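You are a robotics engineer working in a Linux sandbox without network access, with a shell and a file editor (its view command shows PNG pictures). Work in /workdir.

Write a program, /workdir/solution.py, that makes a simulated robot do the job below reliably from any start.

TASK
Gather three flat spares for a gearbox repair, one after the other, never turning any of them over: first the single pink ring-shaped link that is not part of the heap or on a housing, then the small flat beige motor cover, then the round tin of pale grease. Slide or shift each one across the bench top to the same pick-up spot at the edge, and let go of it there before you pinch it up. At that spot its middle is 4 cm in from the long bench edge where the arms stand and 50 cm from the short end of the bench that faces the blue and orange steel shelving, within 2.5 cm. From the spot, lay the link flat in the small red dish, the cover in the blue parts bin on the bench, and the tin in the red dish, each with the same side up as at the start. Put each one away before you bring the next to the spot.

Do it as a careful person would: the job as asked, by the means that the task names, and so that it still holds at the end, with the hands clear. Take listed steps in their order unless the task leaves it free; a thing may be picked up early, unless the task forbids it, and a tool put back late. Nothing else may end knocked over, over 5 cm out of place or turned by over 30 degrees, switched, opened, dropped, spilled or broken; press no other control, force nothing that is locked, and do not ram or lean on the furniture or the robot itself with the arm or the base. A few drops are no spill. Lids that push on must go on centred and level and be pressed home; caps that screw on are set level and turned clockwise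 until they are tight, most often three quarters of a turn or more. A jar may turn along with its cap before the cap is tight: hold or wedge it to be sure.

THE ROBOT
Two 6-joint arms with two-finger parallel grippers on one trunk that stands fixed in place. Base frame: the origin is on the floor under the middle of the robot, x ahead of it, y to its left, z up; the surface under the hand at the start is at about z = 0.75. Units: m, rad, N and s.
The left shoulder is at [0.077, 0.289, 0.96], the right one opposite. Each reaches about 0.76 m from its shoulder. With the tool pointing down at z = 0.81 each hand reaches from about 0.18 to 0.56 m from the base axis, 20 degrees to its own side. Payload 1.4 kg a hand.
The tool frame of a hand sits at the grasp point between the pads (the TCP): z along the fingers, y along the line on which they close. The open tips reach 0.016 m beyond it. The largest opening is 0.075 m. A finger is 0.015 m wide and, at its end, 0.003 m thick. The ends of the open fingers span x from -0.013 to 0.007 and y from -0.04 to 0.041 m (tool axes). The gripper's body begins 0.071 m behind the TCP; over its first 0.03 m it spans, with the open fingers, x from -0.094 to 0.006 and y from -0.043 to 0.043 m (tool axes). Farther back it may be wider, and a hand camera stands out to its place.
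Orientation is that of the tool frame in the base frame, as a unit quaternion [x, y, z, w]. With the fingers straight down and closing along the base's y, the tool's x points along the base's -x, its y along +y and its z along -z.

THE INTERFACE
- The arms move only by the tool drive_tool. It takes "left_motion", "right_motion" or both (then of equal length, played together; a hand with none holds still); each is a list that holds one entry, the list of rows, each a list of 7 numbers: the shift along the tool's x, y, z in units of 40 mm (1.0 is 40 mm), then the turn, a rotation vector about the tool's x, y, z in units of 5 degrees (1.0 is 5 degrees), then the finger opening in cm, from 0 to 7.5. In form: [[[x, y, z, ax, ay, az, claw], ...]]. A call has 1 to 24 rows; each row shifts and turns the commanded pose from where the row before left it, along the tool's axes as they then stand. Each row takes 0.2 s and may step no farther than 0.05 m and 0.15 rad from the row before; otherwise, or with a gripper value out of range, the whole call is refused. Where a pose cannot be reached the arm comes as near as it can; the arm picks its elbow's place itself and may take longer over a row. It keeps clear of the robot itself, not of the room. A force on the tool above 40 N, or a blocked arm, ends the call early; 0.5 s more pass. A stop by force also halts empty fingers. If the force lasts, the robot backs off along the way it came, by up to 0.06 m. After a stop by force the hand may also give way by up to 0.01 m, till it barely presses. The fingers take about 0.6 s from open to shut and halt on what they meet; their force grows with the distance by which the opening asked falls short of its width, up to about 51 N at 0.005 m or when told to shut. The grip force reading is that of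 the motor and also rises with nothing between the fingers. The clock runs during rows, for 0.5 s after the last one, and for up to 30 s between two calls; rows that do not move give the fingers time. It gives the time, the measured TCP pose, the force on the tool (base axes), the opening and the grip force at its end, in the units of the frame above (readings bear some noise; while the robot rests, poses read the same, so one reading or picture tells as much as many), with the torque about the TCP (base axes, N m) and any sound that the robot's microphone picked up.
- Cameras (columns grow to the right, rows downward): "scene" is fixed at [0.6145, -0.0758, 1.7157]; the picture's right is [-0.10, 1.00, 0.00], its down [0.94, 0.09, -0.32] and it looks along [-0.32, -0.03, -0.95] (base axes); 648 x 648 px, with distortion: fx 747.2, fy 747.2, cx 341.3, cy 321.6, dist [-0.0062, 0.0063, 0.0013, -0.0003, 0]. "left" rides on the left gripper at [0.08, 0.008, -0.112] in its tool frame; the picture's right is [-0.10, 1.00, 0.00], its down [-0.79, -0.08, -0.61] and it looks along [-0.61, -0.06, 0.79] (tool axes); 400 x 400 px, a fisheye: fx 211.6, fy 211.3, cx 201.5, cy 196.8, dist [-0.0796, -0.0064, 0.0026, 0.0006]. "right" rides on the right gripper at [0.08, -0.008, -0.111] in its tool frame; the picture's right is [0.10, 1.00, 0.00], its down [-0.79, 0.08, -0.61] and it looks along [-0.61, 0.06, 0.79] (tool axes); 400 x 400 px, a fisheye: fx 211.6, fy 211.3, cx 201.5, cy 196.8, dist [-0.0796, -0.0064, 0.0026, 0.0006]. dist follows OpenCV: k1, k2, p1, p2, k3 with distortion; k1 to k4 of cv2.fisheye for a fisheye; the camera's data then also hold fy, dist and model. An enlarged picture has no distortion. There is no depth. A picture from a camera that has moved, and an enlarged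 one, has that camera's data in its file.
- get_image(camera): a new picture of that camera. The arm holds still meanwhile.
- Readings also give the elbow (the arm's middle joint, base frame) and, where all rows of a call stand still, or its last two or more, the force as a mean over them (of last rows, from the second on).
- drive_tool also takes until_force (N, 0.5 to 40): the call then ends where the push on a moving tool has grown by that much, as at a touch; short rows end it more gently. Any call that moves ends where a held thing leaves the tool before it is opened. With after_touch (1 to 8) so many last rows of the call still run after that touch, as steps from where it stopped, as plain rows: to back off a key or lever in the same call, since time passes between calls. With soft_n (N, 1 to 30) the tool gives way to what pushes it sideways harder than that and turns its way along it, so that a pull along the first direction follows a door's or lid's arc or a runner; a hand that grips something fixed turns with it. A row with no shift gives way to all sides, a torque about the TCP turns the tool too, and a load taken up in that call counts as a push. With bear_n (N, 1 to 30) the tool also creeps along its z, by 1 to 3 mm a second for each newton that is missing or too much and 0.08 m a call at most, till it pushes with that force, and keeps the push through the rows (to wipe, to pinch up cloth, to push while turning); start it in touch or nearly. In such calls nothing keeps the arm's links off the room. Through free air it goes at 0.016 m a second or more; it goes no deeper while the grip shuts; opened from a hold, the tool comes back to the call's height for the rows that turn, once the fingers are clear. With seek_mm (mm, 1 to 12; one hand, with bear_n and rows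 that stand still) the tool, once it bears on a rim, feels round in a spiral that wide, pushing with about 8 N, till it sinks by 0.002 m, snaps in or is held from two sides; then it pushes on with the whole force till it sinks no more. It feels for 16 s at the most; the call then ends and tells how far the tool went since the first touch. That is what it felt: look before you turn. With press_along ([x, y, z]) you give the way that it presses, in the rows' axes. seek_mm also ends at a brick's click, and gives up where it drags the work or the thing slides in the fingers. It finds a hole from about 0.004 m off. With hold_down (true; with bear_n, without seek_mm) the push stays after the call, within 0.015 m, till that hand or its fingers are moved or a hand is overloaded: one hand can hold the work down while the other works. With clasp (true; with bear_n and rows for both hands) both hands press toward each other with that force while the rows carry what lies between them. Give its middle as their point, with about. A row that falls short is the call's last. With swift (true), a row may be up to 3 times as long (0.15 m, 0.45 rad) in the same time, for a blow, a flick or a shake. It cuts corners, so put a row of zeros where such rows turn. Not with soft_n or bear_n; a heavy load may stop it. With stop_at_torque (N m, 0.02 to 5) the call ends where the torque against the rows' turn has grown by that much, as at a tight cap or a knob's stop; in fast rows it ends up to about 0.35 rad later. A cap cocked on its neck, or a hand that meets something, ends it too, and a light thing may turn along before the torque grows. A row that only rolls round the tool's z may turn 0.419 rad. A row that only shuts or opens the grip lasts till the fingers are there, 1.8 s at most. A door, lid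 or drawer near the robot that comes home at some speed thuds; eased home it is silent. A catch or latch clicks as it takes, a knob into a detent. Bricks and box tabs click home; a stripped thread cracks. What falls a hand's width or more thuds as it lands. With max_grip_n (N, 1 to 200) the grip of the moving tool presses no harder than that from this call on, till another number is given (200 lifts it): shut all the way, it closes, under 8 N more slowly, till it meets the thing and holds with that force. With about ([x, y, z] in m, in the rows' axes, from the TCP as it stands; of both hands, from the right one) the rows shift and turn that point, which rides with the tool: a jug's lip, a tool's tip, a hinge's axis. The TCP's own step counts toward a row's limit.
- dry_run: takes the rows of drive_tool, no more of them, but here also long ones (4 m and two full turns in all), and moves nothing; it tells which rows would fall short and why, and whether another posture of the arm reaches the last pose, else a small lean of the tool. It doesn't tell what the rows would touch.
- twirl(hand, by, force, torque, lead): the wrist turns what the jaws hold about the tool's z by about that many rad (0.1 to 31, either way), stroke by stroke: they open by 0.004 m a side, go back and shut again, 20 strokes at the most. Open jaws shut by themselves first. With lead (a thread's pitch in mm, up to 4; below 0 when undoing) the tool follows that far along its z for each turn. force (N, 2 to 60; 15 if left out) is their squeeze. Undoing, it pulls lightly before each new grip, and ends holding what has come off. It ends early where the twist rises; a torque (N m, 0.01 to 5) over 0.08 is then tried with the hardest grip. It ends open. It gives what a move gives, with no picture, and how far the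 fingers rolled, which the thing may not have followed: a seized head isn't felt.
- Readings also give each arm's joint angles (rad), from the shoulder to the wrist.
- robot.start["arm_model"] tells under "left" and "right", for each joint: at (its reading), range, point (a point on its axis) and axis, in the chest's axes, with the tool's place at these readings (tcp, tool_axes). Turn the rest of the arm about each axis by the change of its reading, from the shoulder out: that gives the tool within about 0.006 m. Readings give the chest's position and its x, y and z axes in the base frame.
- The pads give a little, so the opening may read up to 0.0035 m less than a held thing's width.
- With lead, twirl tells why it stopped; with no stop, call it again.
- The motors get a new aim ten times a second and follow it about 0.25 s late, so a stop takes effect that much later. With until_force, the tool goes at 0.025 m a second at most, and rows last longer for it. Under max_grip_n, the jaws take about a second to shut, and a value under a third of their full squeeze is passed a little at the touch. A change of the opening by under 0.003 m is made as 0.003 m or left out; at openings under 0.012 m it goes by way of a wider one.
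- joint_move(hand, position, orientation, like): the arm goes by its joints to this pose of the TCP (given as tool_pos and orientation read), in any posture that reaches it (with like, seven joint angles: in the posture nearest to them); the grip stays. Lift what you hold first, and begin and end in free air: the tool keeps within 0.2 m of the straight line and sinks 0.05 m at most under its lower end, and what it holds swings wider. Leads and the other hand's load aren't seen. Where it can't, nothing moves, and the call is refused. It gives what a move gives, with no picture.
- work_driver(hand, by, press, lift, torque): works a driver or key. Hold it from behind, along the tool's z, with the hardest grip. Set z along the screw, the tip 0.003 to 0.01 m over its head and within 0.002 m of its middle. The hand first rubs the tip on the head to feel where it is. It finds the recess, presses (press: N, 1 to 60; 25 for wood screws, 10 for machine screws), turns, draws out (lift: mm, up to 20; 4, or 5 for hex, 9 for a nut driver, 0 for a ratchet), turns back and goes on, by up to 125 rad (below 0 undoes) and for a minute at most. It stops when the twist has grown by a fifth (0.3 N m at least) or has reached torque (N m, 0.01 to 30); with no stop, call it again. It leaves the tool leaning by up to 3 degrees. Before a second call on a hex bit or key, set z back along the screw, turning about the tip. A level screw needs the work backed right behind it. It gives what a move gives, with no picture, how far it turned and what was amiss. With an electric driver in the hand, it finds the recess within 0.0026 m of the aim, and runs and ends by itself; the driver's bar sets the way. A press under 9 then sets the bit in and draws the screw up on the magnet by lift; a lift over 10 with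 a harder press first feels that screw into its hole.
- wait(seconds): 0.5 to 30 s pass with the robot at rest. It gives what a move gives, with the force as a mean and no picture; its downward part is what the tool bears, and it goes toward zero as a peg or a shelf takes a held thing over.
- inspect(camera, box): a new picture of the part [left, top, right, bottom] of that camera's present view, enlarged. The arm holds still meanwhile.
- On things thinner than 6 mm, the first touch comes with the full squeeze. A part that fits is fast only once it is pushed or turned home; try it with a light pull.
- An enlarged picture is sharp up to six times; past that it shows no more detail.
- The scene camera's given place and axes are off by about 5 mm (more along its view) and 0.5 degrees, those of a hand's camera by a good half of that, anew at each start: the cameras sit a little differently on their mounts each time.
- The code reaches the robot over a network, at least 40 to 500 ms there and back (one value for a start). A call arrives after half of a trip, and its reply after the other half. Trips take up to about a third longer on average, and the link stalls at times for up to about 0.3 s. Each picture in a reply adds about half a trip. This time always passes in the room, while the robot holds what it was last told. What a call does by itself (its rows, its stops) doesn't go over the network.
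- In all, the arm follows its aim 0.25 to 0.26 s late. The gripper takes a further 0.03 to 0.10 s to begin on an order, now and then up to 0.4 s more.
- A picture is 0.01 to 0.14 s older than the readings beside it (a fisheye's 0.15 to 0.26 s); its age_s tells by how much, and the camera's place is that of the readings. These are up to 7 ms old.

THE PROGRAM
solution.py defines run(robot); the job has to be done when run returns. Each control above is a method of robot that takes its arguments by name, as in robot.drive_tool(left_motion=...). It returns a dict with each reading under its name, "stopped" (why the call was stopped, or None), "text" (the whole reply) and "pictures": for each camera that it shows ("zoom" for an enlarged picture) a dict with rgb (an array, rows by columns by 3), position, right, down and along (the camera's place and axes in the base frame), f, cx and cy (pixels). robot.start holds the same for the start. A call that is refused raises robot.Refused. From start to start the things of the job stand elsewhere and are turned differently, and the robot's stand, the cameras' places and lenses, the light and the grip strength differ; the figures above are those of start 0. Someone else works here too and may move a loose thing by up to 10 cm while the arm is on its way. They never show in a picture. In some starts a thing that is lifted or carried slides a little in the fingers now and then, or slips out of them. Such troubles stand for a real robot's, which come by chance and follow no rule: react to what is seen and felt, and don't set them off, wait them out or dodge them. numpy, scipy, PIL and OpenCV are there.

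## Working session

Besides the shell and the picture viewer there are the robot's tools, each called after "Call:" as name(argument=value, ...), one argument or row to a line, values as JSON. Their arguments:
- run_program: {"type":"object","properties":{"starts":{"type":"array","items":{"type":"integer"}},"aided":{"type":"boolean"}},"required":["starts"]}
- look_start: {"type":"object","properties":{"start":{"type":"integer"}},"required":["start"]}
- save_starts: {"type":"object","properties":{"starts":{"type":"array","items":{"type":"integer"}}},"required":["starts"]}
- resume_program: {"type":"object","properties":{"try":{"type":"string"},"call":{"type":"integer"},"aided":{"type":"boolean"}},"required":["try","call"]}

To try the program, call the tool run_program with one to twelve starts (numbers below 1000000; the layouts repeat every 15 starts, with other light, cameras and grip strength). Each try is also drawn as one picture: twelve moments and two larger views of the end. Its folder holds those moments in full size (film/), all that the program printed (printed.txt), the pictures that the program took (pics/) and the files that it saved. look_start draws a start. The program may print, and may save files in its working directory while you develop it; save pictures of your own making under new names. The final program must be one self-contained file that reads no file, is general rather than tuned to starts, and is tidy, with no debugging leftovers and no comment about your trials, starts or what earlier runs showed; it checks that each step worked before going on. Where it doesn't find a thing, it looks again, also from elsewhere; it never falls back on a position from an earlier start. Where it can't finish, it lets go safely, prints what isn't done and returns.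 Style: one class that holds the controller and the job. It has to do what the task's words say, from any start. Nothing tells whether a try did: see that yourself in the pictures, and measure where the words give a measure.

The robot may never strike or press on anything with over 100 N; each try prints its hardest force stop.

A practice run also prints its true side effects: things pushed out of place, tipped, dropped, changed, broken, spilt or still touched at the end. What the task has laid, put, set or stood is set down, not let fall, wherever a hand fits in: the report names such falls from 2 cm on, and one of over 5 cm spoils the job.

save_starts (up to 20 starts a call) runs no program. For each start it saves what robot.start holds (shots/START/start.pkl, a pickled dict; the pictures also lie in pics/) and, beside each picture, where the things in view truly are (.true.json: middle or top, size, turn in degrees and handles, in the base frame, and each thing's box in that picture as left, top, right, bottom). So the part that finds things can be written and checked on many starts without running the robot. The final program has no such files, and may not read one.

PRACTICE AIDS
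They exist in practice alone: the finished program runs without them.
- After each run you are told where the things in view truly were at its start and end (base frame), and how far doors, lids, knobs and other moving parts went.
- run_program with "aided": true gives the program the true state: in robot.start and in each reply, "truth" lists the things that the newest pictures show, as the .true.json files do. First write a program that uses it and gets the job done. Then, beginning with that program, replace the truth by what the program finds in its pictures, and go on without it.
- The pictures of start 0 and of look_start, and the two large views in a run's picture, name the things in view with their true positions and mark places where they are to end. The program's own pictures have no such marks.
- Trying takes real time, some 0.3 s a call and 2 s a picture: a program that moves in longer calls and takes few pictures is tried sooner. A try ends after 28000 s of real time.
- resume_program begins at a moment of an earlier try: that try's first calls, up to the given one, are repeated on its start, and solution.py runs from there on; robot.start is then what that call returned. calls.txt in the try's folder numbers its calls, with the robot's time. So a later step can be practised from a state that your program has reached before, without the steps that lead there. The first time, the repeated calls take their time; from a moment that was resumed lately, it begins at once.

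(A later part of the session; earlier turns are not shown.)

```bash
cd /workdir && ls -la && cat p1_geometry.py
```

```text
total 164
drwxr-xr-x  7 agent agent  4096 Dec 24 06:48 .
drwxr-xr-x 22 root  root   4096 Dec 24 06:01 ..
-rw-r--r--  1 agent agent  1513 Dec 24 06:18 cstat.py
-rw-r--r--  1 agent agent 38758 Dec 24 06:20 err.pkl
-rw-r--r--  1 agent agent  2015 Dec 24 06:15 exp_head.py
-rw-r--r--  1 agent agent  1768 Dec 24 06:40 fitdims.py
-rw-r--r--  1 agent agent  1568 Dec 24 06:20 kin.py
-rw-r--r--  1 agent agent 25043 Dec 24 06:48 lib.py
-rw-r--r--  1 agent agent  8882 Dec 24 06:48 p1_geometry.py
-rw-r--r--  1 agent agent 16161 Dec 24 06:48 p2_vision.py
drwxr-xr-x  2 agent agent  4096 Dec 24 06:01 pics
drwxr-xr-x  9 agent agent  4096 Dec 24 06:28 runs
drwxr-xr-x 62 agent agent  4096 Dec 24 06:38 shots
-rw-r--r--  1 agent agent  2665 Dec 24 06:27 solution.py
drwxr-xr-x  3 agent agent  4096 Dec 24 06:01 start0
-rw-r--r--  1 agent agent  1231 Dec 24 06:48 t_scene.py
-rw-r--r--  1 agent agent  1781 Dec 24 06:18 v0.py
-rw-r--r--  1 agent agent  6415 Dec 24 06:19 v1.py
drwxr-xr-x  2 agent agent  4096 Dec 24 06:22 view
"""Gather a link, a motor cover and a grease tin by way of a pick-up spot at the bench edge.

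The scene camera maps the bench. Each hand camera is fitted to that map, which tells where the
fingertips truly are. All positions are in the frame of that map.

A place (of a thing) is [x, y, z of its foot, yaw, side], where side is -1 for the mirror image.
A pose (of a hand) is [x, y, z of the fingertips, yaw, lean]. The hand's own axes are: toward the
heels of the wedge-shaped fingers, along the closing line, and up. A positive lean lifts the heels.
"""
import itertools
from types import SimpleNamespace

import cv2
import numpy as np
from scipy import ndimage
from scipy.optimize import least_squares
from scipy.spatial.transform import Rotation

# The job
ORDER = (("link", "dish"), ("cover", "bin"), ("tin", "dish"))
SPOT_FROM_EDGE = 0.04
SPOT_FROM_END = 0.50
SPOT_TOLERANCE = 0.012
STEPS_PER_SPARE = 12

# The robot and its bench; the shelving stands off the bench's end on the robot's right
BENCH_Z = 0.75
TRAVEL_Z = BENCH_Z + 0.105
FLOOR_THICKNESS = 0.004
WALL_THICKNESS = 0.003
SIDES = {"left": 1, "right": -1}
PLATE_FRONT, PLATE_TOP = 0.17, 0.895
TIP_IN_TOOL = np.array([0.0015, 0.0, 0.016])
TIP_CORNER_IN_TOOL = np.array([0.0066, 0.0, 0.0157])
TIP_HALF_WIDTH, TIP_THICKNESS = 0.0055, 0.002
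HAND_TO_TOOL = np.diag([-1.0, 1.0, -1.0])
FULL_OPENING = 0.075
RELEASE_OPENING = 0.007
LEANS = np.radians([-20, -10, 0, 7, 14, 21, 28])


def rounded_box(length, width, radius, z, centre=(0.0, 0.0)):
    """Points round a level rectangle with rounded corners."""
    corners = []
    for quarter, sign in enumerate(((1, 1), (-1, 1), (-1, -1), (1, -1))):
        angle = (np.linspace(0, 1, 7) + quarter) * np.pi / 2
        middle = np.add(centre, np.multiply(sign, [length / 2 - radius, width / 2 - radius]))
        corners.append(middle + radius * np.c_[np.cos(angle), np.sin(angle)])
    flat = np.vstack(corners)
    return np.c_[flat, np.full(len(flat), z)]


def disc(radius, z, centre=(0.0, 0.0)):
    return rounded_box(2 * radius, 2 * radius, radius, z, centre)


# size, foot, radius and height give a thing's bulk; body holds the corners of its coloured part.
# A spare is pinched across its width, hold ahead of its middle, with the tips at tip_height.
THINGS = {
    "dish": SimpleNamespace(
        size=(0.100, 0.070), foot=(0.086, 0.056), radius=0.007, height=0.025, hollow=True,
        body=np.vstack([rounded_box(0.0995, 0.0695, 0.006, 0.025), rounded_box(0.086, 0.056, 0.006, 0)])),
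    "bin": SimpleNamespace(
        size=(0.200, 0.150), foot=(0.192, 0.142), radius=0.007, height=0.075, hollow=True,
        body=np.vstack([rounded_box(0.199, 0.149, 0.006, 0.075), rounded_box(0.191, 0.141, 0.006, 0)])),
    "link": SimpleNamespace(
        size=(0.030, 0.0166), foot=(0.030, 0.0166), radius=0.004, height=0.003, hollow=False,
        body=np.vstack([disc(0.0039, 0.0015, (-0.0109, 0.0044)), disc(0.0027, 0.0015, (0.0121, 0.0056)),
                        disc(0.0074, 0.0015, (0.0030, -0.0009)), disc(0.0074, 0.0015, (0.0052, 0.0007))]),
        hold=0.004, tip_height=0.0, opening=0.030, grip=15, lean_cost=12.0),
    "cover": SimpleNamespace(
        size=(0.056, 0.036), foot=(0.056, 0.036), radius=0.004, height=0.012, hollow=False,
        body=np.vstack([rounded_box(0.052, 0.035, 0.002, z) for z in (0.0045, 0.012)]),
        hold=0.0, tip_height=0.003, opening=0.052, grip=20, lean_cost=2.0),
    "tin": SimpleNamespace(
        size=(0.042, 0.042), foot=(0.042, 0.042), radius=0.021, height=0.020, hollow=False,
        body=disc(0.020, 0.0194),
        hold=0.0, tip_height=0.007, opening=0.058, grip=20, lean_cost=2.0),
}


# ---------------------------------------------------------------- geometry

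def wrap(angle):
    return (angle + np.pi) % (2 * np.pi) - np.pi


def heading(yaw):
    return np.stack([np.cos(yaw), np.sin(yaw)], axis=-1)


def distance(a, b):
    """The level distance between two points, places or poses."""
    return float(np.hypot(a[0] - b[0], a[1] - b[1]))


def at_height(pose, z):
    return np.r_[pose[:2], z, pose[3:]]


def raised(pose, by):
    return at_height(pose, pose[2] + by)


def put(points, place):
    """Points of a thing, from its own frame to the map."""
    cos, sin = heading(place[3])
    return (points * [1, place[4], 1]) @ np.array([[cos, sin, 0], [-sin, cos, 0], [0, 0, 1]]) + place[:3]


def hand_axes(poses):
    """The hand's axes as matrix columns, for one pose or many."""
    return Rotation.from_euler("ZY", np.asarray(poses)[..., 3:5] * [1, -1]).as_matrix()


def hand_points(gap):
    """Points that outline the fingers, the gripper's body and its camera, in the hand's axes."""
    points = []
    for up in (0, 0.005, 0.010, 0.015, 0.021, 0.028, 0.036, 0.045, 0.055, 0.066, 0.082):
        heel = np.interp(up, (0, 0.045, 0.057, 0.066), (TIP_HALF_WIDTH, 0.048, 0.064, 0.096))
        thickness = np.interp(up, (0, 0.027, 0.066, 0.082), (0.003, 0.0075, 0.029, 0.034))
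        for ahead in np.linspace(-TIP_HALF_WIDTH, heel, 2 + int(heel / 0.012)):
            for across in (gap / 2, gap / 2 + thickness):
                points += [(ahead, across, up), (ahead, -across, up)]
    points += itertools.product(np.linspace(-0.006, 0.096, 7), np.linspace(-0.047, 0.047, 7), (0.082,))
    points += itertools.product((-0.11, -0.093, -0.075), (-0.02, 0.02), (0.122, 0.14))
    return np.array(points)


def held_points(name, flip):
    """Points round the foot of a pinched spare, from the fingertips, in level axes under the hand."""
    thing = THINGS[name]
    rim = rounded_box(*thing.size, thing.radius, -thing.tip_height, (-thing.hold * flip, 0))
    return np.vstack([rim, (rim + np.roll(rim, 1, axis=0)) / 2])


def box_distance(points, place, half_length, half_width, radius):
    """The level distance from a rounded rectangle at a place; below zero inside."""
    cos, sin = heading(place[3])
    x, y = points[..., 0] - place[0], points[..., 1] - place[1]
    along = np.abs(x * cos + y * sin) - half_length + radius
    across = np.abs(y * cos - x * sin) - half_width + radius
    return prism_distance(along, across) - radius


def prism_distance(beside, above):
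    return np.hypot(np.maximum(beside, 0), np.maximum(above, 0)) + np.minimum(np.maximum(beside, above), 0)


def thing_distance(points, name, place):
    """The distance from a thing, or from the walls of a container; below zero within."""
    thing = THINGS[name]
    up = points[..., 2] - place[2]
    share = np.clip(up / thing.height, 0, 1)
    halves = [(foot + (top - foot) * share) / 2 for foot, top in zip(thing.foot, thing.size)]
    beside = box_distance(points, place, *halves, thing.radius)
    if thing.hollow:
        beside = np.abs(beside + WALL_THICKNESS / 2) - WALL_THICKNESS / 2
    return prism_distance(beside, up - thing.height)


def lies_in(point, container, place):
    thing = THINGS[container]
    return box_distance(np.asarray(point), place, thing.size[0] / 2, thing.size[1] / 2, thing.radius) < 0


def pinch_pose(name, place, yaw, lean):
    """The hand's pose for pinching a spare that lies at a place."""
    thing = THINGS[name]
    z = place[2] + thing.tip_height + TIP_HALF_WIDTH * abs(np.sin(lean))
    return np.r_[place[:2] + thing.hold * heading(place[3]), z, yaw, lean]


def between(start, end, step=0.015, turn=0.12):
    """Evenly spaced poses after start, up to end."""
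    change = end - start
    count = int(np.ceil(max(np.linalg.norm(change[:3]) / step, np.linalg.norm(change[3:]) / turn, 1)))
    return start + np.outer(np.arange(1, count + 1) / count, change)


def arm_shape(model, chest):
    """The lengths that decide an arm's reach, from its joint model."""
    points, axes = np.array(model["point"]), np.array(model["axis"])
    wrist = points[6] + axes[6] * ((points[5] - points[6]) @ axes[6])
    in_tool = np.array(model["tool_axes"]) @ (wrist - model["tcp"]) - TIP_IN_TOOL
    return SimpleNamespace(
        base=points[0, :2] + chest[:2],
        shoulder=(distance(points[1], points[0]), points[1, 2] + chest[2]),
        length=np.linalg.norm(points[3] - points[1]) + np.linalg.norm(points[4] - points[3]),
        wrist=HAND_TO_TOOL @ in_tool,
        wrist_link=np.linalg.norm(wrist - points[4]))


def stretch_and_roll(shape, poses):
    """For each pose: the share of its full length to which the arm stretches, and the wrist's roll."""
    axes = hand_axes(poses)
    wrist = poses[:, :3] + axes @ shape.wrist
    outward = wrist[:, :2] - shape.base
    radius = np.linalg.norm(outward, axis=1)
    tilt = np.arctan2((axes[:, :2, 2] * outward).sum(axis=1) / radius, axes[:, 2, 2])
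    span = np.hypot(radius + shape.wrist_link * np.sin(tilt) - shape.shoulder[0],
                    wrist[:, 2] + shape.wrist_link * np.cos(tilt) - shape.shoulder[1])
    return span / shape.length, poses[:, 3] - np.arctan2(outward[:, 1], outward[:, 0])
```

```bash
cd /workdir && cat p2_vision.py && cat exp_head.py && cat t_scene.py
```

```text
# ---------------------------------------------------------------- pictures

def make_view(picture):
    """A picture with its lens, its pose and its colours measured against the bench top's."""
    view = SimpleNamespace(
        position=np.array(picture["position"], float),
        axes=Rotation.from_matrix(np.column_stack([picture[k] for k in ("right", "down", "along")])).as_matrix(),
        focal=np.array([picture["f"], picture.get("fy", picture["f"])], float),
        centre=np.array([picture["cx"], picture["cy"]], float) - 0.5,
        fisheye=picture.get("model") == "fisheye",
        dist=np.array(picture.get("dist", np.zeros(5)), float))
    colour = np.log(np.asarray(picture["rgb"], np.float32) + 4)
    colour -= bench_colour(view, colour)
    view.red, view.blue = colour[..., 0] - colour[..., 1], colour[..., 2] - colour[..., 1]
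    view.light = np.exp(colour.max(axis=2))
    view.grey = np.hypot(view.red, view.blue) < 0.22
    view.dark = view.grey & (view.light < 0.42)
    return view


def bench_colour(view, colour):
    """The typical logarithmic colour of the well-lit bench top in a picture."""
    rows, columns = np.mgrid[2:colour.shape[0]:5, 2:colour.shape[1]:5].reshape(2, -1)
    hits = on_level(view, np.c_[columns, rows], BENCH_Z)
    near = (hits[:, 0] > 0.2) & (hits[:, 0] < 0.75) & (np.abs(hits[:, 1]) < 0.5)
    samples = colour[rows, columns][near if near.sum() > 100 else slice(None)]
    white = np.zeros(3, np.float32)
    for spread in (0.38, 0.12):
        plain = samples[np.ptp(samples - white, axis=1) < spread]
        if len(plain) < 20:
            break
        white = np.median(plain[plain[:, 1] >= np.percentile(plain[:, 1], 60)], axis=0)
    return white


def project(view, points):
    """The pixels at which points of the map appear."""
    local = (np.atleast_2d(points) - view.position) @ view.axes
    if view.fisheye:
        radius = np.hypot(local[:, 0], local[:, 1]) + 1e-12
        angle = np.arctan2(radius, local[:, 2])
        bent = angle * np.polyval([*view.dist[::-1], 1], angle ** 2)
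        flat = local[:, :2] * (bent / radius)[:, None]
    else:
        flat = cv2.projectPoints(local, np.zeros(3), np.zeros(3), np.eye(3), view.dist)[0][:, 0]
    return flat * view.focal + view.centre


def rays(view, pixels):
    """Unit directions in the map through pixels."""
    flat = (np.asarray(pixels, float) - view.centre) / view.focal
    if view.fisheye:
        angle = bent = np.hypot(flat[:, 0], flat[:, 1]) + 1e-12
        for _ in range(12):
            angle = bent / np.polyval([*view.dist[::-1], 1], np.minimum(angle, 1.6) ** 2)
        local = np.c_[flat * (np.sin(angle) / bent)[:, None], np.cos(angle)]
    else:
        local = np.c_[cv2.undistortPoints(flat[:, None], np.eye(3), view.dist)[:, 0], np.ones(len(flat))]
    return local / np.linalg.norm(local, axis=1, keepdims=True) @ view.axes.T


def on_level(view, pixels, z):
    """Where the rays through pixels meet a level; far off for those that do not."""
    directions = rays(view, pixels)
    return view.position + directions * ((z - view.position[2]) / np.minimum(directions[:, 2], -1e-3))[:, None]


def sample(image, pixels, beyond):
    return ndimage.map_coordinates(image, [pixels[:, 1], pixels[:, 0]], order=1, cval=beyond, output=float)


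def hull_of(corners, eye):
    """Those corners of a convex body that make its outline as seen from above, in order."""
    offsets = corners - eye
    return corners[cv2.convexHull(np.float32(offsets[:, :2] / offsets[:, 2:]), returnPoints=False)[:, 0]]


def miss_angles(corners, eye, directions):
    """By what angle each ray passes a convex body; below zero where it hits."""
    offsets = hull_of(corners, eye) - eye
    normals = np.cross(offsets, np.roll(offsets, 1, axis=0))
    lengths = np.linalg.norm(normals, axis=1)
    normals = normals[lengths > 1e-9] / lengths[lengths > 1e-9, None]
    normals *= -np.sign(normals @ offsets.mean(axis=0))[:, None]
    return (directions @ normals.T).max(axis=1)


def silhouette(view, name, place, margin=0):
    """The mask of the pixels that a thing at a place would cover, grown by a margin in pixels."""
    hull = hull_of(put(THINGS[name].body, place), view.position)
    border = np.linspace(hull, np.roll(hull, -1, axis=0), 4, endpoint=False, axis=1).reshape(-1, 3)
    pixels = np.clip(project(view, border), -2000, 2000)
    mask = cv2.fillPoly(np.zeros(view.light.shape, np.uint8), [np.int32(np.round(pixels * 16))], 1, shift=4)
    return cv2.dilate(mask, np.ones((2 * margin + 1,) * 2)) > 0


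def colour_match(view, name, places):
    """An image that exceeds 1 where a pixel has the thing's colour."""
    red, blue = view.red, view.blue
    if name == "bin":
        return np.where(blue > 0.1, blue - red, 0) / 0.4
    if name in ("dish", "link"):
        redness = np.where(blue > -0.5 * red - 0.05, red, 0)
        if name == "dish":
            return redness / 0.33
        if "dish" in places:
            redness[silhouette(view, "dish", places["dish"], 1)] = 0
        return redness / 0.18
    yellowness = np.where((blue < 0.03 - red) & (view.light > 0.3), red - blue, 0)
    if name == "cover":
        return yellowness / 0.27
    deep = cv2.dilate(cv2.erode(np.uint8(yellowness > 0.38), np.ones((3, 3))), np.ones((9, 9))) > 0
    return np.where(deep | (view.light < 0.6), 0, yellowness) / 0.12


def colour_blobs(view, name, places):
    """The patches of a thing's colour: each one's mask, and the part of its border that is in plain sight."""
    match = np.float32(colour_match(view, name, places))
    labels, _ = ndimage.label(match > 1, np.ones((3, 3)))
    unclear = cv2.dilate(np.uint8(view.dark), np.ones((5, 5)), borderType=cv2.BORDER_CONSTANT, borderValue=1)
    for label, (rows, columns) in enumerate(ndimage.find_objects(labels), 1):
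        if np.count_nonzero(labels[rows, columns] == label) < 20:
            continue
        window = np.s_[max(rows.start - 2, 0):rows.stop + 2, max(columns.start - 2, 0):columns.stop + 2]
        own = np.where(np.isin(labels[window], (0, label)), np.minimum(match[window], 2), 0)
        fine = cv2.resize(np.float32(own), None, fx=4, fy=4, interpolation=cv2.INTER_LINEAR) > 1
        contours = cv2.findContours(np.uint8(fine), cv2.RETR_EXTERNAL, cv2.CHAIN_APPROX_NONE)[0]
        if not contours:
            continue
        contour = max(contours, key=len)
        if name == "link":
            contour = cv2.convexHull(contour)
        border = (contour[:, 0] + 0.5) / 4 - 0.5 + [window[1].start, window[0].start]
        mask = cv2.fillPoly(np.zeros(match.shape, np.uint8), [np.int32(np.round(border * 16))], 1, shift=4) > 0
        plain = border[sample(unclear, border, 1) < 0.5]
        if len(plain) >= 6:
            yield SimpleNamespace(mask=mask, border=border, plain=plain[::1 + len(plain) // 80],
                                  solidity=np.mean(match[mask] > 1))


def fit_place(view, name, guess, pixels):
    """The place near a guess at which a thing's outline runs through the pixels, and the misfit in pixels."""
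    directions = rays(view, pixels)

    def place_for(change):
        return guess + [change[0], change[1], 0, change[2], 0]

    def misfit(change):
        angles = miss_angles(put(THINGS[name].body, place_for(change)), view.position, directions)
        return np.r_[angles * view.focal[0], change * [30, 30, 1]]

    fit = least_squares(misfit, np.zeros(3), loss="soft_l1", x_scale=[0.005, 0.005, 0.2], max_nfev=25)
    return place_for(fit.x * [1, 1, name != "tin"]), float(np.mean(np.abs(fit.fun[:-3])))


def overlap(view, name, place, blob):
    """How well a blob and a thing at a place cover each other, from 0 to 1, leaving out what is hidden."""
    expected = silhouette(view, name, place)
    seen = np.count_nonzero(expected & blob.mask)
    if seen < 0.4 * np.count_nonzero(expected):
        return 0.0
    return seen / np.count_nonzero(blob.mask | (expected & ~view.dark))


def foot_level(name, point, places):
    """The height of what lies under a spare: a container's floor or the bench."""
    inside = not THINGS[name].hollow and any(
        lies_in(point, container, places[container]) for container in ("dish", "bin") if container in places)
    return BENCH_Z + FLOOR_THICKNESS * inside


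def find(view, name, places):
    """Where in the arms' reach a thing may be, as (overlap, place), the likeliest first."""
    thing = THINGS[name]
    found = []
    for blob in colour_blobs(view, name, places):
        flat = on_level(view, blob.border, BENCH_Z + thing.height)
        middle, sides, angle = cv2.minAreaRect(np.float32(flat[:, :2]))
        if not (0.15 < middle[0] < 0.8 and abs(middle[1]) < 0.5 and 0.6 < max(sides) / thing.size[0] < 1.7):
            continue
        if name == "link" and blob.solidity > 0.92:
            continue
        yaw = np.radians(angle + 90 * (sides[0] < sides[1]))
        turns = {"link": (0, np.pi), "tin": (0,)}.get(name, (0, np.pi / 2))
        z = foot_level(name, middle, places)
        fits = [fit_place(view, name, np.array([*middle, z, yaw + turn, side]), blob.plain)
                for turn in turns for side in ((1, -1) if name == "link" else (1,))]
        place = min(fits, key=lambda fit: fit[1])[0]
        found.append((overlap(view, name, place, blob), place))
    return sorted(found, key=lambda entry: -entry[0])


def border_near(view, name, places, margin):
    """The plain border of the blob that best covers the place where a thing is expected, or None."""
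    expected = silhouette(view, name, places[name])
    zone = silhouette(view, name, places[name], margin)
    area = np.count_nonzero(expected)
    blobs = [blob for blob in colour_blobs(view, name, places)
             if 0.15 * area < np.count_nonzero(blob.mask & zone) and np.count_nonzero(blob.mask) < 2.2 * area]
    if not blobs:
        return None
    return max(blobs, key=lambda blob: np.count_nonzero(blob.mask & zone)).plain


def trace_edge(view, starts, way):
    """Pixels at which the bench top ends, going from each start along a way."""
    shares = np.linspace(0, 1, int(np.linalg.norm(way) / 0.0005))
    pixels = []
    for start in starts:
        path = project(view, np.c_[start + np.outer(shares, way), np.full(len(shares), BENCH_Z)])
        run = np.r_[0, np.cumsum(np.linalg.norm(np.diff(path, axis=0), axis=1))]
        path = np.stack([np.interp(np.arange(0, run[-1], 0.5), run, axis) for axis in path.T], axis=1)
        if len(path) < 40:
            continue
        light = sample(view.light, path, np.nan)
        windows = np.lib.stride_tricks.sliding_window_view(np.where(sample(view.grey, path, 0) > 0.5, light, np.nan), 24)
        inner, outer = windows[:, :8].min(axis=1), windows[:, 13:].max(axis=1)
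        drops = np.nonzero((inner > 0.6) & (outer < 0.78 * inner))[0]
        if len(drops):
            fall = windows[drops[0], 6:18]
            half = (fall[0] + fall.min()) / 2
            step = int(np.argmax(fall < half))
            past = (half - fall[step]) / max(fall[step - 1] - fall[step], 1e-6)
            index = drops[0] + 6 + step
            pixels.append(path[index] + past * (path[index - 1] - path[index]))
    return np.reshape(pixels, (-1, 2))


def fit_line(along, across, max_slope):
    """The line across = offset + slope * along that most points keep to: (offset, slope, its points)."""
    best = np.zeros(len(along), bool)
    for i, j in itertools.combinations(range(len(along)), 2):
        if abs(along[j] - along[i]) > 0.04:
            slope = (across[j] - across[i]) / (along[j] - along[i])
            close = np.abs(across - across[i] - slope * (along - along[i])) < 0.003
            if abs(slope) < max_slope and close.sum() > best.sum():
                best = close
    if best.sum() < 8:
        return None
    slope, offset = np.polyfit(along[best], across[best], 1)
    return offset, slope, best


def find_long_edge(view):
    """Two points of the bench edge at which the arms stand, or None."""
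    starts = [(0.42, y) for y in np.arange(-0.46, 0.5, 0.015)]
    pixels = trace_edge(view, starts, np.array([-0.28, 0]))
    if len(pixels) < 8:
        return None
    pixels = pixels[np.abs(on_level(view, pixels, PLATE_TOP)[:, 0] - PLATE_FRONT) > 0.012]
    points = on_level(view, pixels, BENCH_Z) if len(pixels) else np.zeros((0, 3))
    line = fit_line(points[:, 1], points[:, 0], 0.2)
    if line is None or np.ptp(points[line[2], 1]) < 0.25:
        return None
    return np.array([[line[0] + line[1] * y, y, BENCH_Z] for y in (-0.3, 0.3)])


def edge_axes(edge):
    """Unit directions into the bench and along its long edge, to the left."""
    along = (edge[1] - edge[0])[:2] / distance(edge[1], edge[0])
    return np.array([along[1], -along[0]]), along


def find_corner(view, edge):
    """Where the long edge meets the short end on the robot's right, or None."""
    inward, along = edge_axes(edge)
    starts = [edge[0, :2] + inset * inward for inset in np.arange(0.02, 0.25, 0.008)]
    pixels = trace_edge(view, starts, -0.45 * along)
    if len(pixels) < 8:
        return None
    offsets = on_level(view, pixels, BENCH_Z)[:, :2] - edge[0, :2]
    line = fit_line(offsets @ inward, offsets @ along, 0.06)
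    if line is None or line[2].sum() < 12:
        return None
    return edge[0, :2] + along * np.median(offsets[line[2]] @ along)


def fit_camera(view, pivot, bodies, edge, edge_pixels, spread):
    """Move a view so that it agrees with the map: the shift, the turn about a pivot, and the misfits in pixels.

    bodies holds (corners, border pixels) by name; spread is the shift and the turn to be expected.
    """
    sights = {name: (corners, rays(view, pixels)) for name, (corners, pixels) in bodies.items()}
    edge_rays = rays(view, edge_pixels)

    def misses(change):
        turn = Rotation.from_rotvec(change[3:]).as_matrix()
        eye = pivot + change[:3] + turn @ (view.position - pivot)
        angles = {name: miss_angles(corners, eye, directions @ turn.T) for name, (corners, directions) in sights.items()}
        if len(edge_rays):
            normal = np.cross(*(edge - eye))
            angles["edge"] = edge_rays @ turn.T @ normal / np.linalg.norm(normal)
        return {name: angle * view.focal[0] for name, angle in angles.items()}

    def misfit(change, scale):
        damped = [np.sign(miss) * scale * np.sqrt(np.log1p((miss / scale) ** 2) * 12 / max(len(miss), 30)) / 0.5
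                  for miss in misses(change).values()]
        return np.concatenate([*damped, change / np.repeat(spread, 3)])

    change = np.zeros(6)
    for scale in (6.0, 2.0, 0.7):
        change = least_squares(misfit, change, args=(scale,), x_scale=np.repeat([0.005, 0.03], 3), max_nfev=20).x
    turn = Rotation.from_rotvec(change[3:]).as_matrix()
    misfits = {name: float(np.median(np.abs(miss))) for name, miss in misses(change).items()}
    view.position, view.axes = pivot + change[:3] + turn @ (view.position - pivot), turn @ view.axes
    return change[:3], turn, misfits


def camera_from_fingertips(view, tool_axes, gap):
    """The hand camera's position in its tool frame, from the two fingertips in its picture, or None."""
    labels, _ = ndimage.label(cv2.morphologyEx(np.uint8(view.dark), cv2.MORPH_OPEN, np.ones((3, 3))))
    rows, columns = np.nonzero(np.isin(labels, labels[-1][labels[-1] > 0]))
    if len(rows) < 100:
        return None
    directions = rays(view, np.c_[columns, rows]) @ tool_axes
    pitch = np.arctan2(directions[:, 0], directions[:, 2])
    across = directions[:, 1] / np.hypot(directions[:, 0], directions[:, 2])
    tips = []
    for finger in (across < 0, across > 0):
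        if finger.sum() < 50:
            return None
        end = finger & (pitch > pitch[finger].max() - 0.006)
        tips.append((pitch[finger].max(), across[end].mean()))
    (pitch_a, across_a), (pitch_b, across_b) = tips
    if abs(pitch_a - pitch_b) > 0.015:
        return None
    reach, pitch = (gap + TIP_THICKNESS) / (across_b - across_a), (pitch_a + pitch_b) / 2
    return TIP_CORNER_IN_TOOL - reach * np.array([np.sin(pitch), (across_a + across_b) / 2, np.cos(pitch)])

import numpy as np, pickle
from scipy.spatial.transform import Rotation as Rot
LOG=[]
def pose(r,h): return np.array(r[h+'_tool_pos']), Rot.from_quat(r[h+'_orientation'])
def down(yaw=0,lean=0): return Rot.from_euler('z',yaw,degrees=True)*Rot.from_euler('y',180-lean,degrees=True)
def rows(p0,R0,p1,R1,gap,step=0.03,n=None):
    rv=(R0.inv()*R1).as_rotvec()
    n=n or max(1,int(np.ceil(max(np.linalg.norm(p1-p0)/step,np.linalg.norm(rv)/0.13))))
    out=[];R=R0
    for i in range(n):
        out.append(list(R.inv().apply((p1-p0)/n)/0.04)+list(np.degrees(rv/n)/5)+[gap*100])
        R=R*Rot.from_rotvec(rv/n)
    return [[float(x) for x in r] for r in out]
class E:
    def __init__(s,robot):
        s.robot=robot; s.r=robot.start; s.cmd={h:pose(s.r,h) for h in('left','right')}; LOG.append(('start',robot.start,None))
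    def note(s,tag,r):
        if 'right_tool_pos' in r: s.r=r
        LOG.append((tag,r,s.r if r is not s.r else None)); return r
    def go(s,h,p,R,gap=0.075,step=0.03,n=None,hold=0,**kw):
        p=np.array(p,float); rr=rows(*s.cmd[h],p,R,gap,step,n)+[[0,0,0,0,0,0,gap*100]]*hold
        for k in range(0,len(rr),24):
            r=s.note('go',s.robot.drive_tool(**{h+'_motion':[rr[k:k+24]]},**kw))
        s.cmd[h]=(p,R)
        pm,Rm=pose(r,h)
        print(h,r['time_s'],np.round(p,4),np.round((pm-p)*1000,1),np.round((Rm*R.inv()).as_rotvec(degrees=True),1),r[h+'_wrist_force'],r[h+'_finger_gap'],r[h+'_grasp_force'],r['stopped'])
        return r
    def pic(s,c,tag=None): return s.note(tag or c,s.robot.get_image(camera=c))
    def zoom(s,c,box,tag=None): return s.note(tag or 'zoom_'+c,s.robot.inspect(camera=c,box=[int(x) for x in box]))
    def save(s): pickle.dump(LOG,open('log.pkl','wb'))
    def scene_zoom(s,p,half,tag=None):
        c=s.robot.start['pictures']['scene']; d=np.array(p)-c['position']; z=d@c['along']
        u=c['cx']+c['f']*(d@c['right'])/z; v=c['cy']+c['f']*(d@c['down'])/z; k=c['f']*half/z
        return s.zoom('scene',np.clip([u-k,v-k,u+k,v+k],0,647),tag)
from lib import *
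import pickle, json, sys, time
NAME={'crank link':'link','motor cover':'cover','grease tin':'tin','reject dish':'dish','pin bin':'bin'}
cam=sys.argv[1]
for i in range(int(sys.argv[2]),int(sys.argv[3])):
    s=pickle.load(open(f'shots/{i}/start.pkl','rb')); T={}
    for c in('scene','left','right'):
        for t in json.load(open(f'shots/{i%15}/pics/000_{c}.true.json'))['things']+json.load(open(f'shots/{i}/pics/000_{c}.true.json'))['things']:
            if 'centre' in t and t['name'] in NAME: T[NAME[t['name']]]=t
            if 'strip' in t['name']: ex,ey=t['top'][0]-.135,t['top'][1]-.85
    t0=time.time(); v=make_view(s['pictures'][cam]); P={}; out=f'{i:2d}'
    for n in THINGS:
        f=find(v,n,P)
        if f and f[0][0]>.6: P[n]=f[0][1]
        out+=f' {n[0]}:'+'/'.join(f"{o:.2f}({distance(p,T[n]['centre'])*1000:.0f})" if n in T else f'{o:.2f}' for o,p in f[:3])
        if n=='link' and f: out+=f"[{f[0][1][4]:.0f},{np.degrees(wrap(f[0][1][3]-np.radians(T[n]['yaw']))):.0f}]"
    e=find_long_edge(v); c=find_corner(v,e) if e is not None else None
    print(out,'E',None if e is None else np.round((e[:,0]-ex)*1000),'C',None if c is None else np.round((c[1]-ey)*1000),f'{time.time()-t0:.1f}s')
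```

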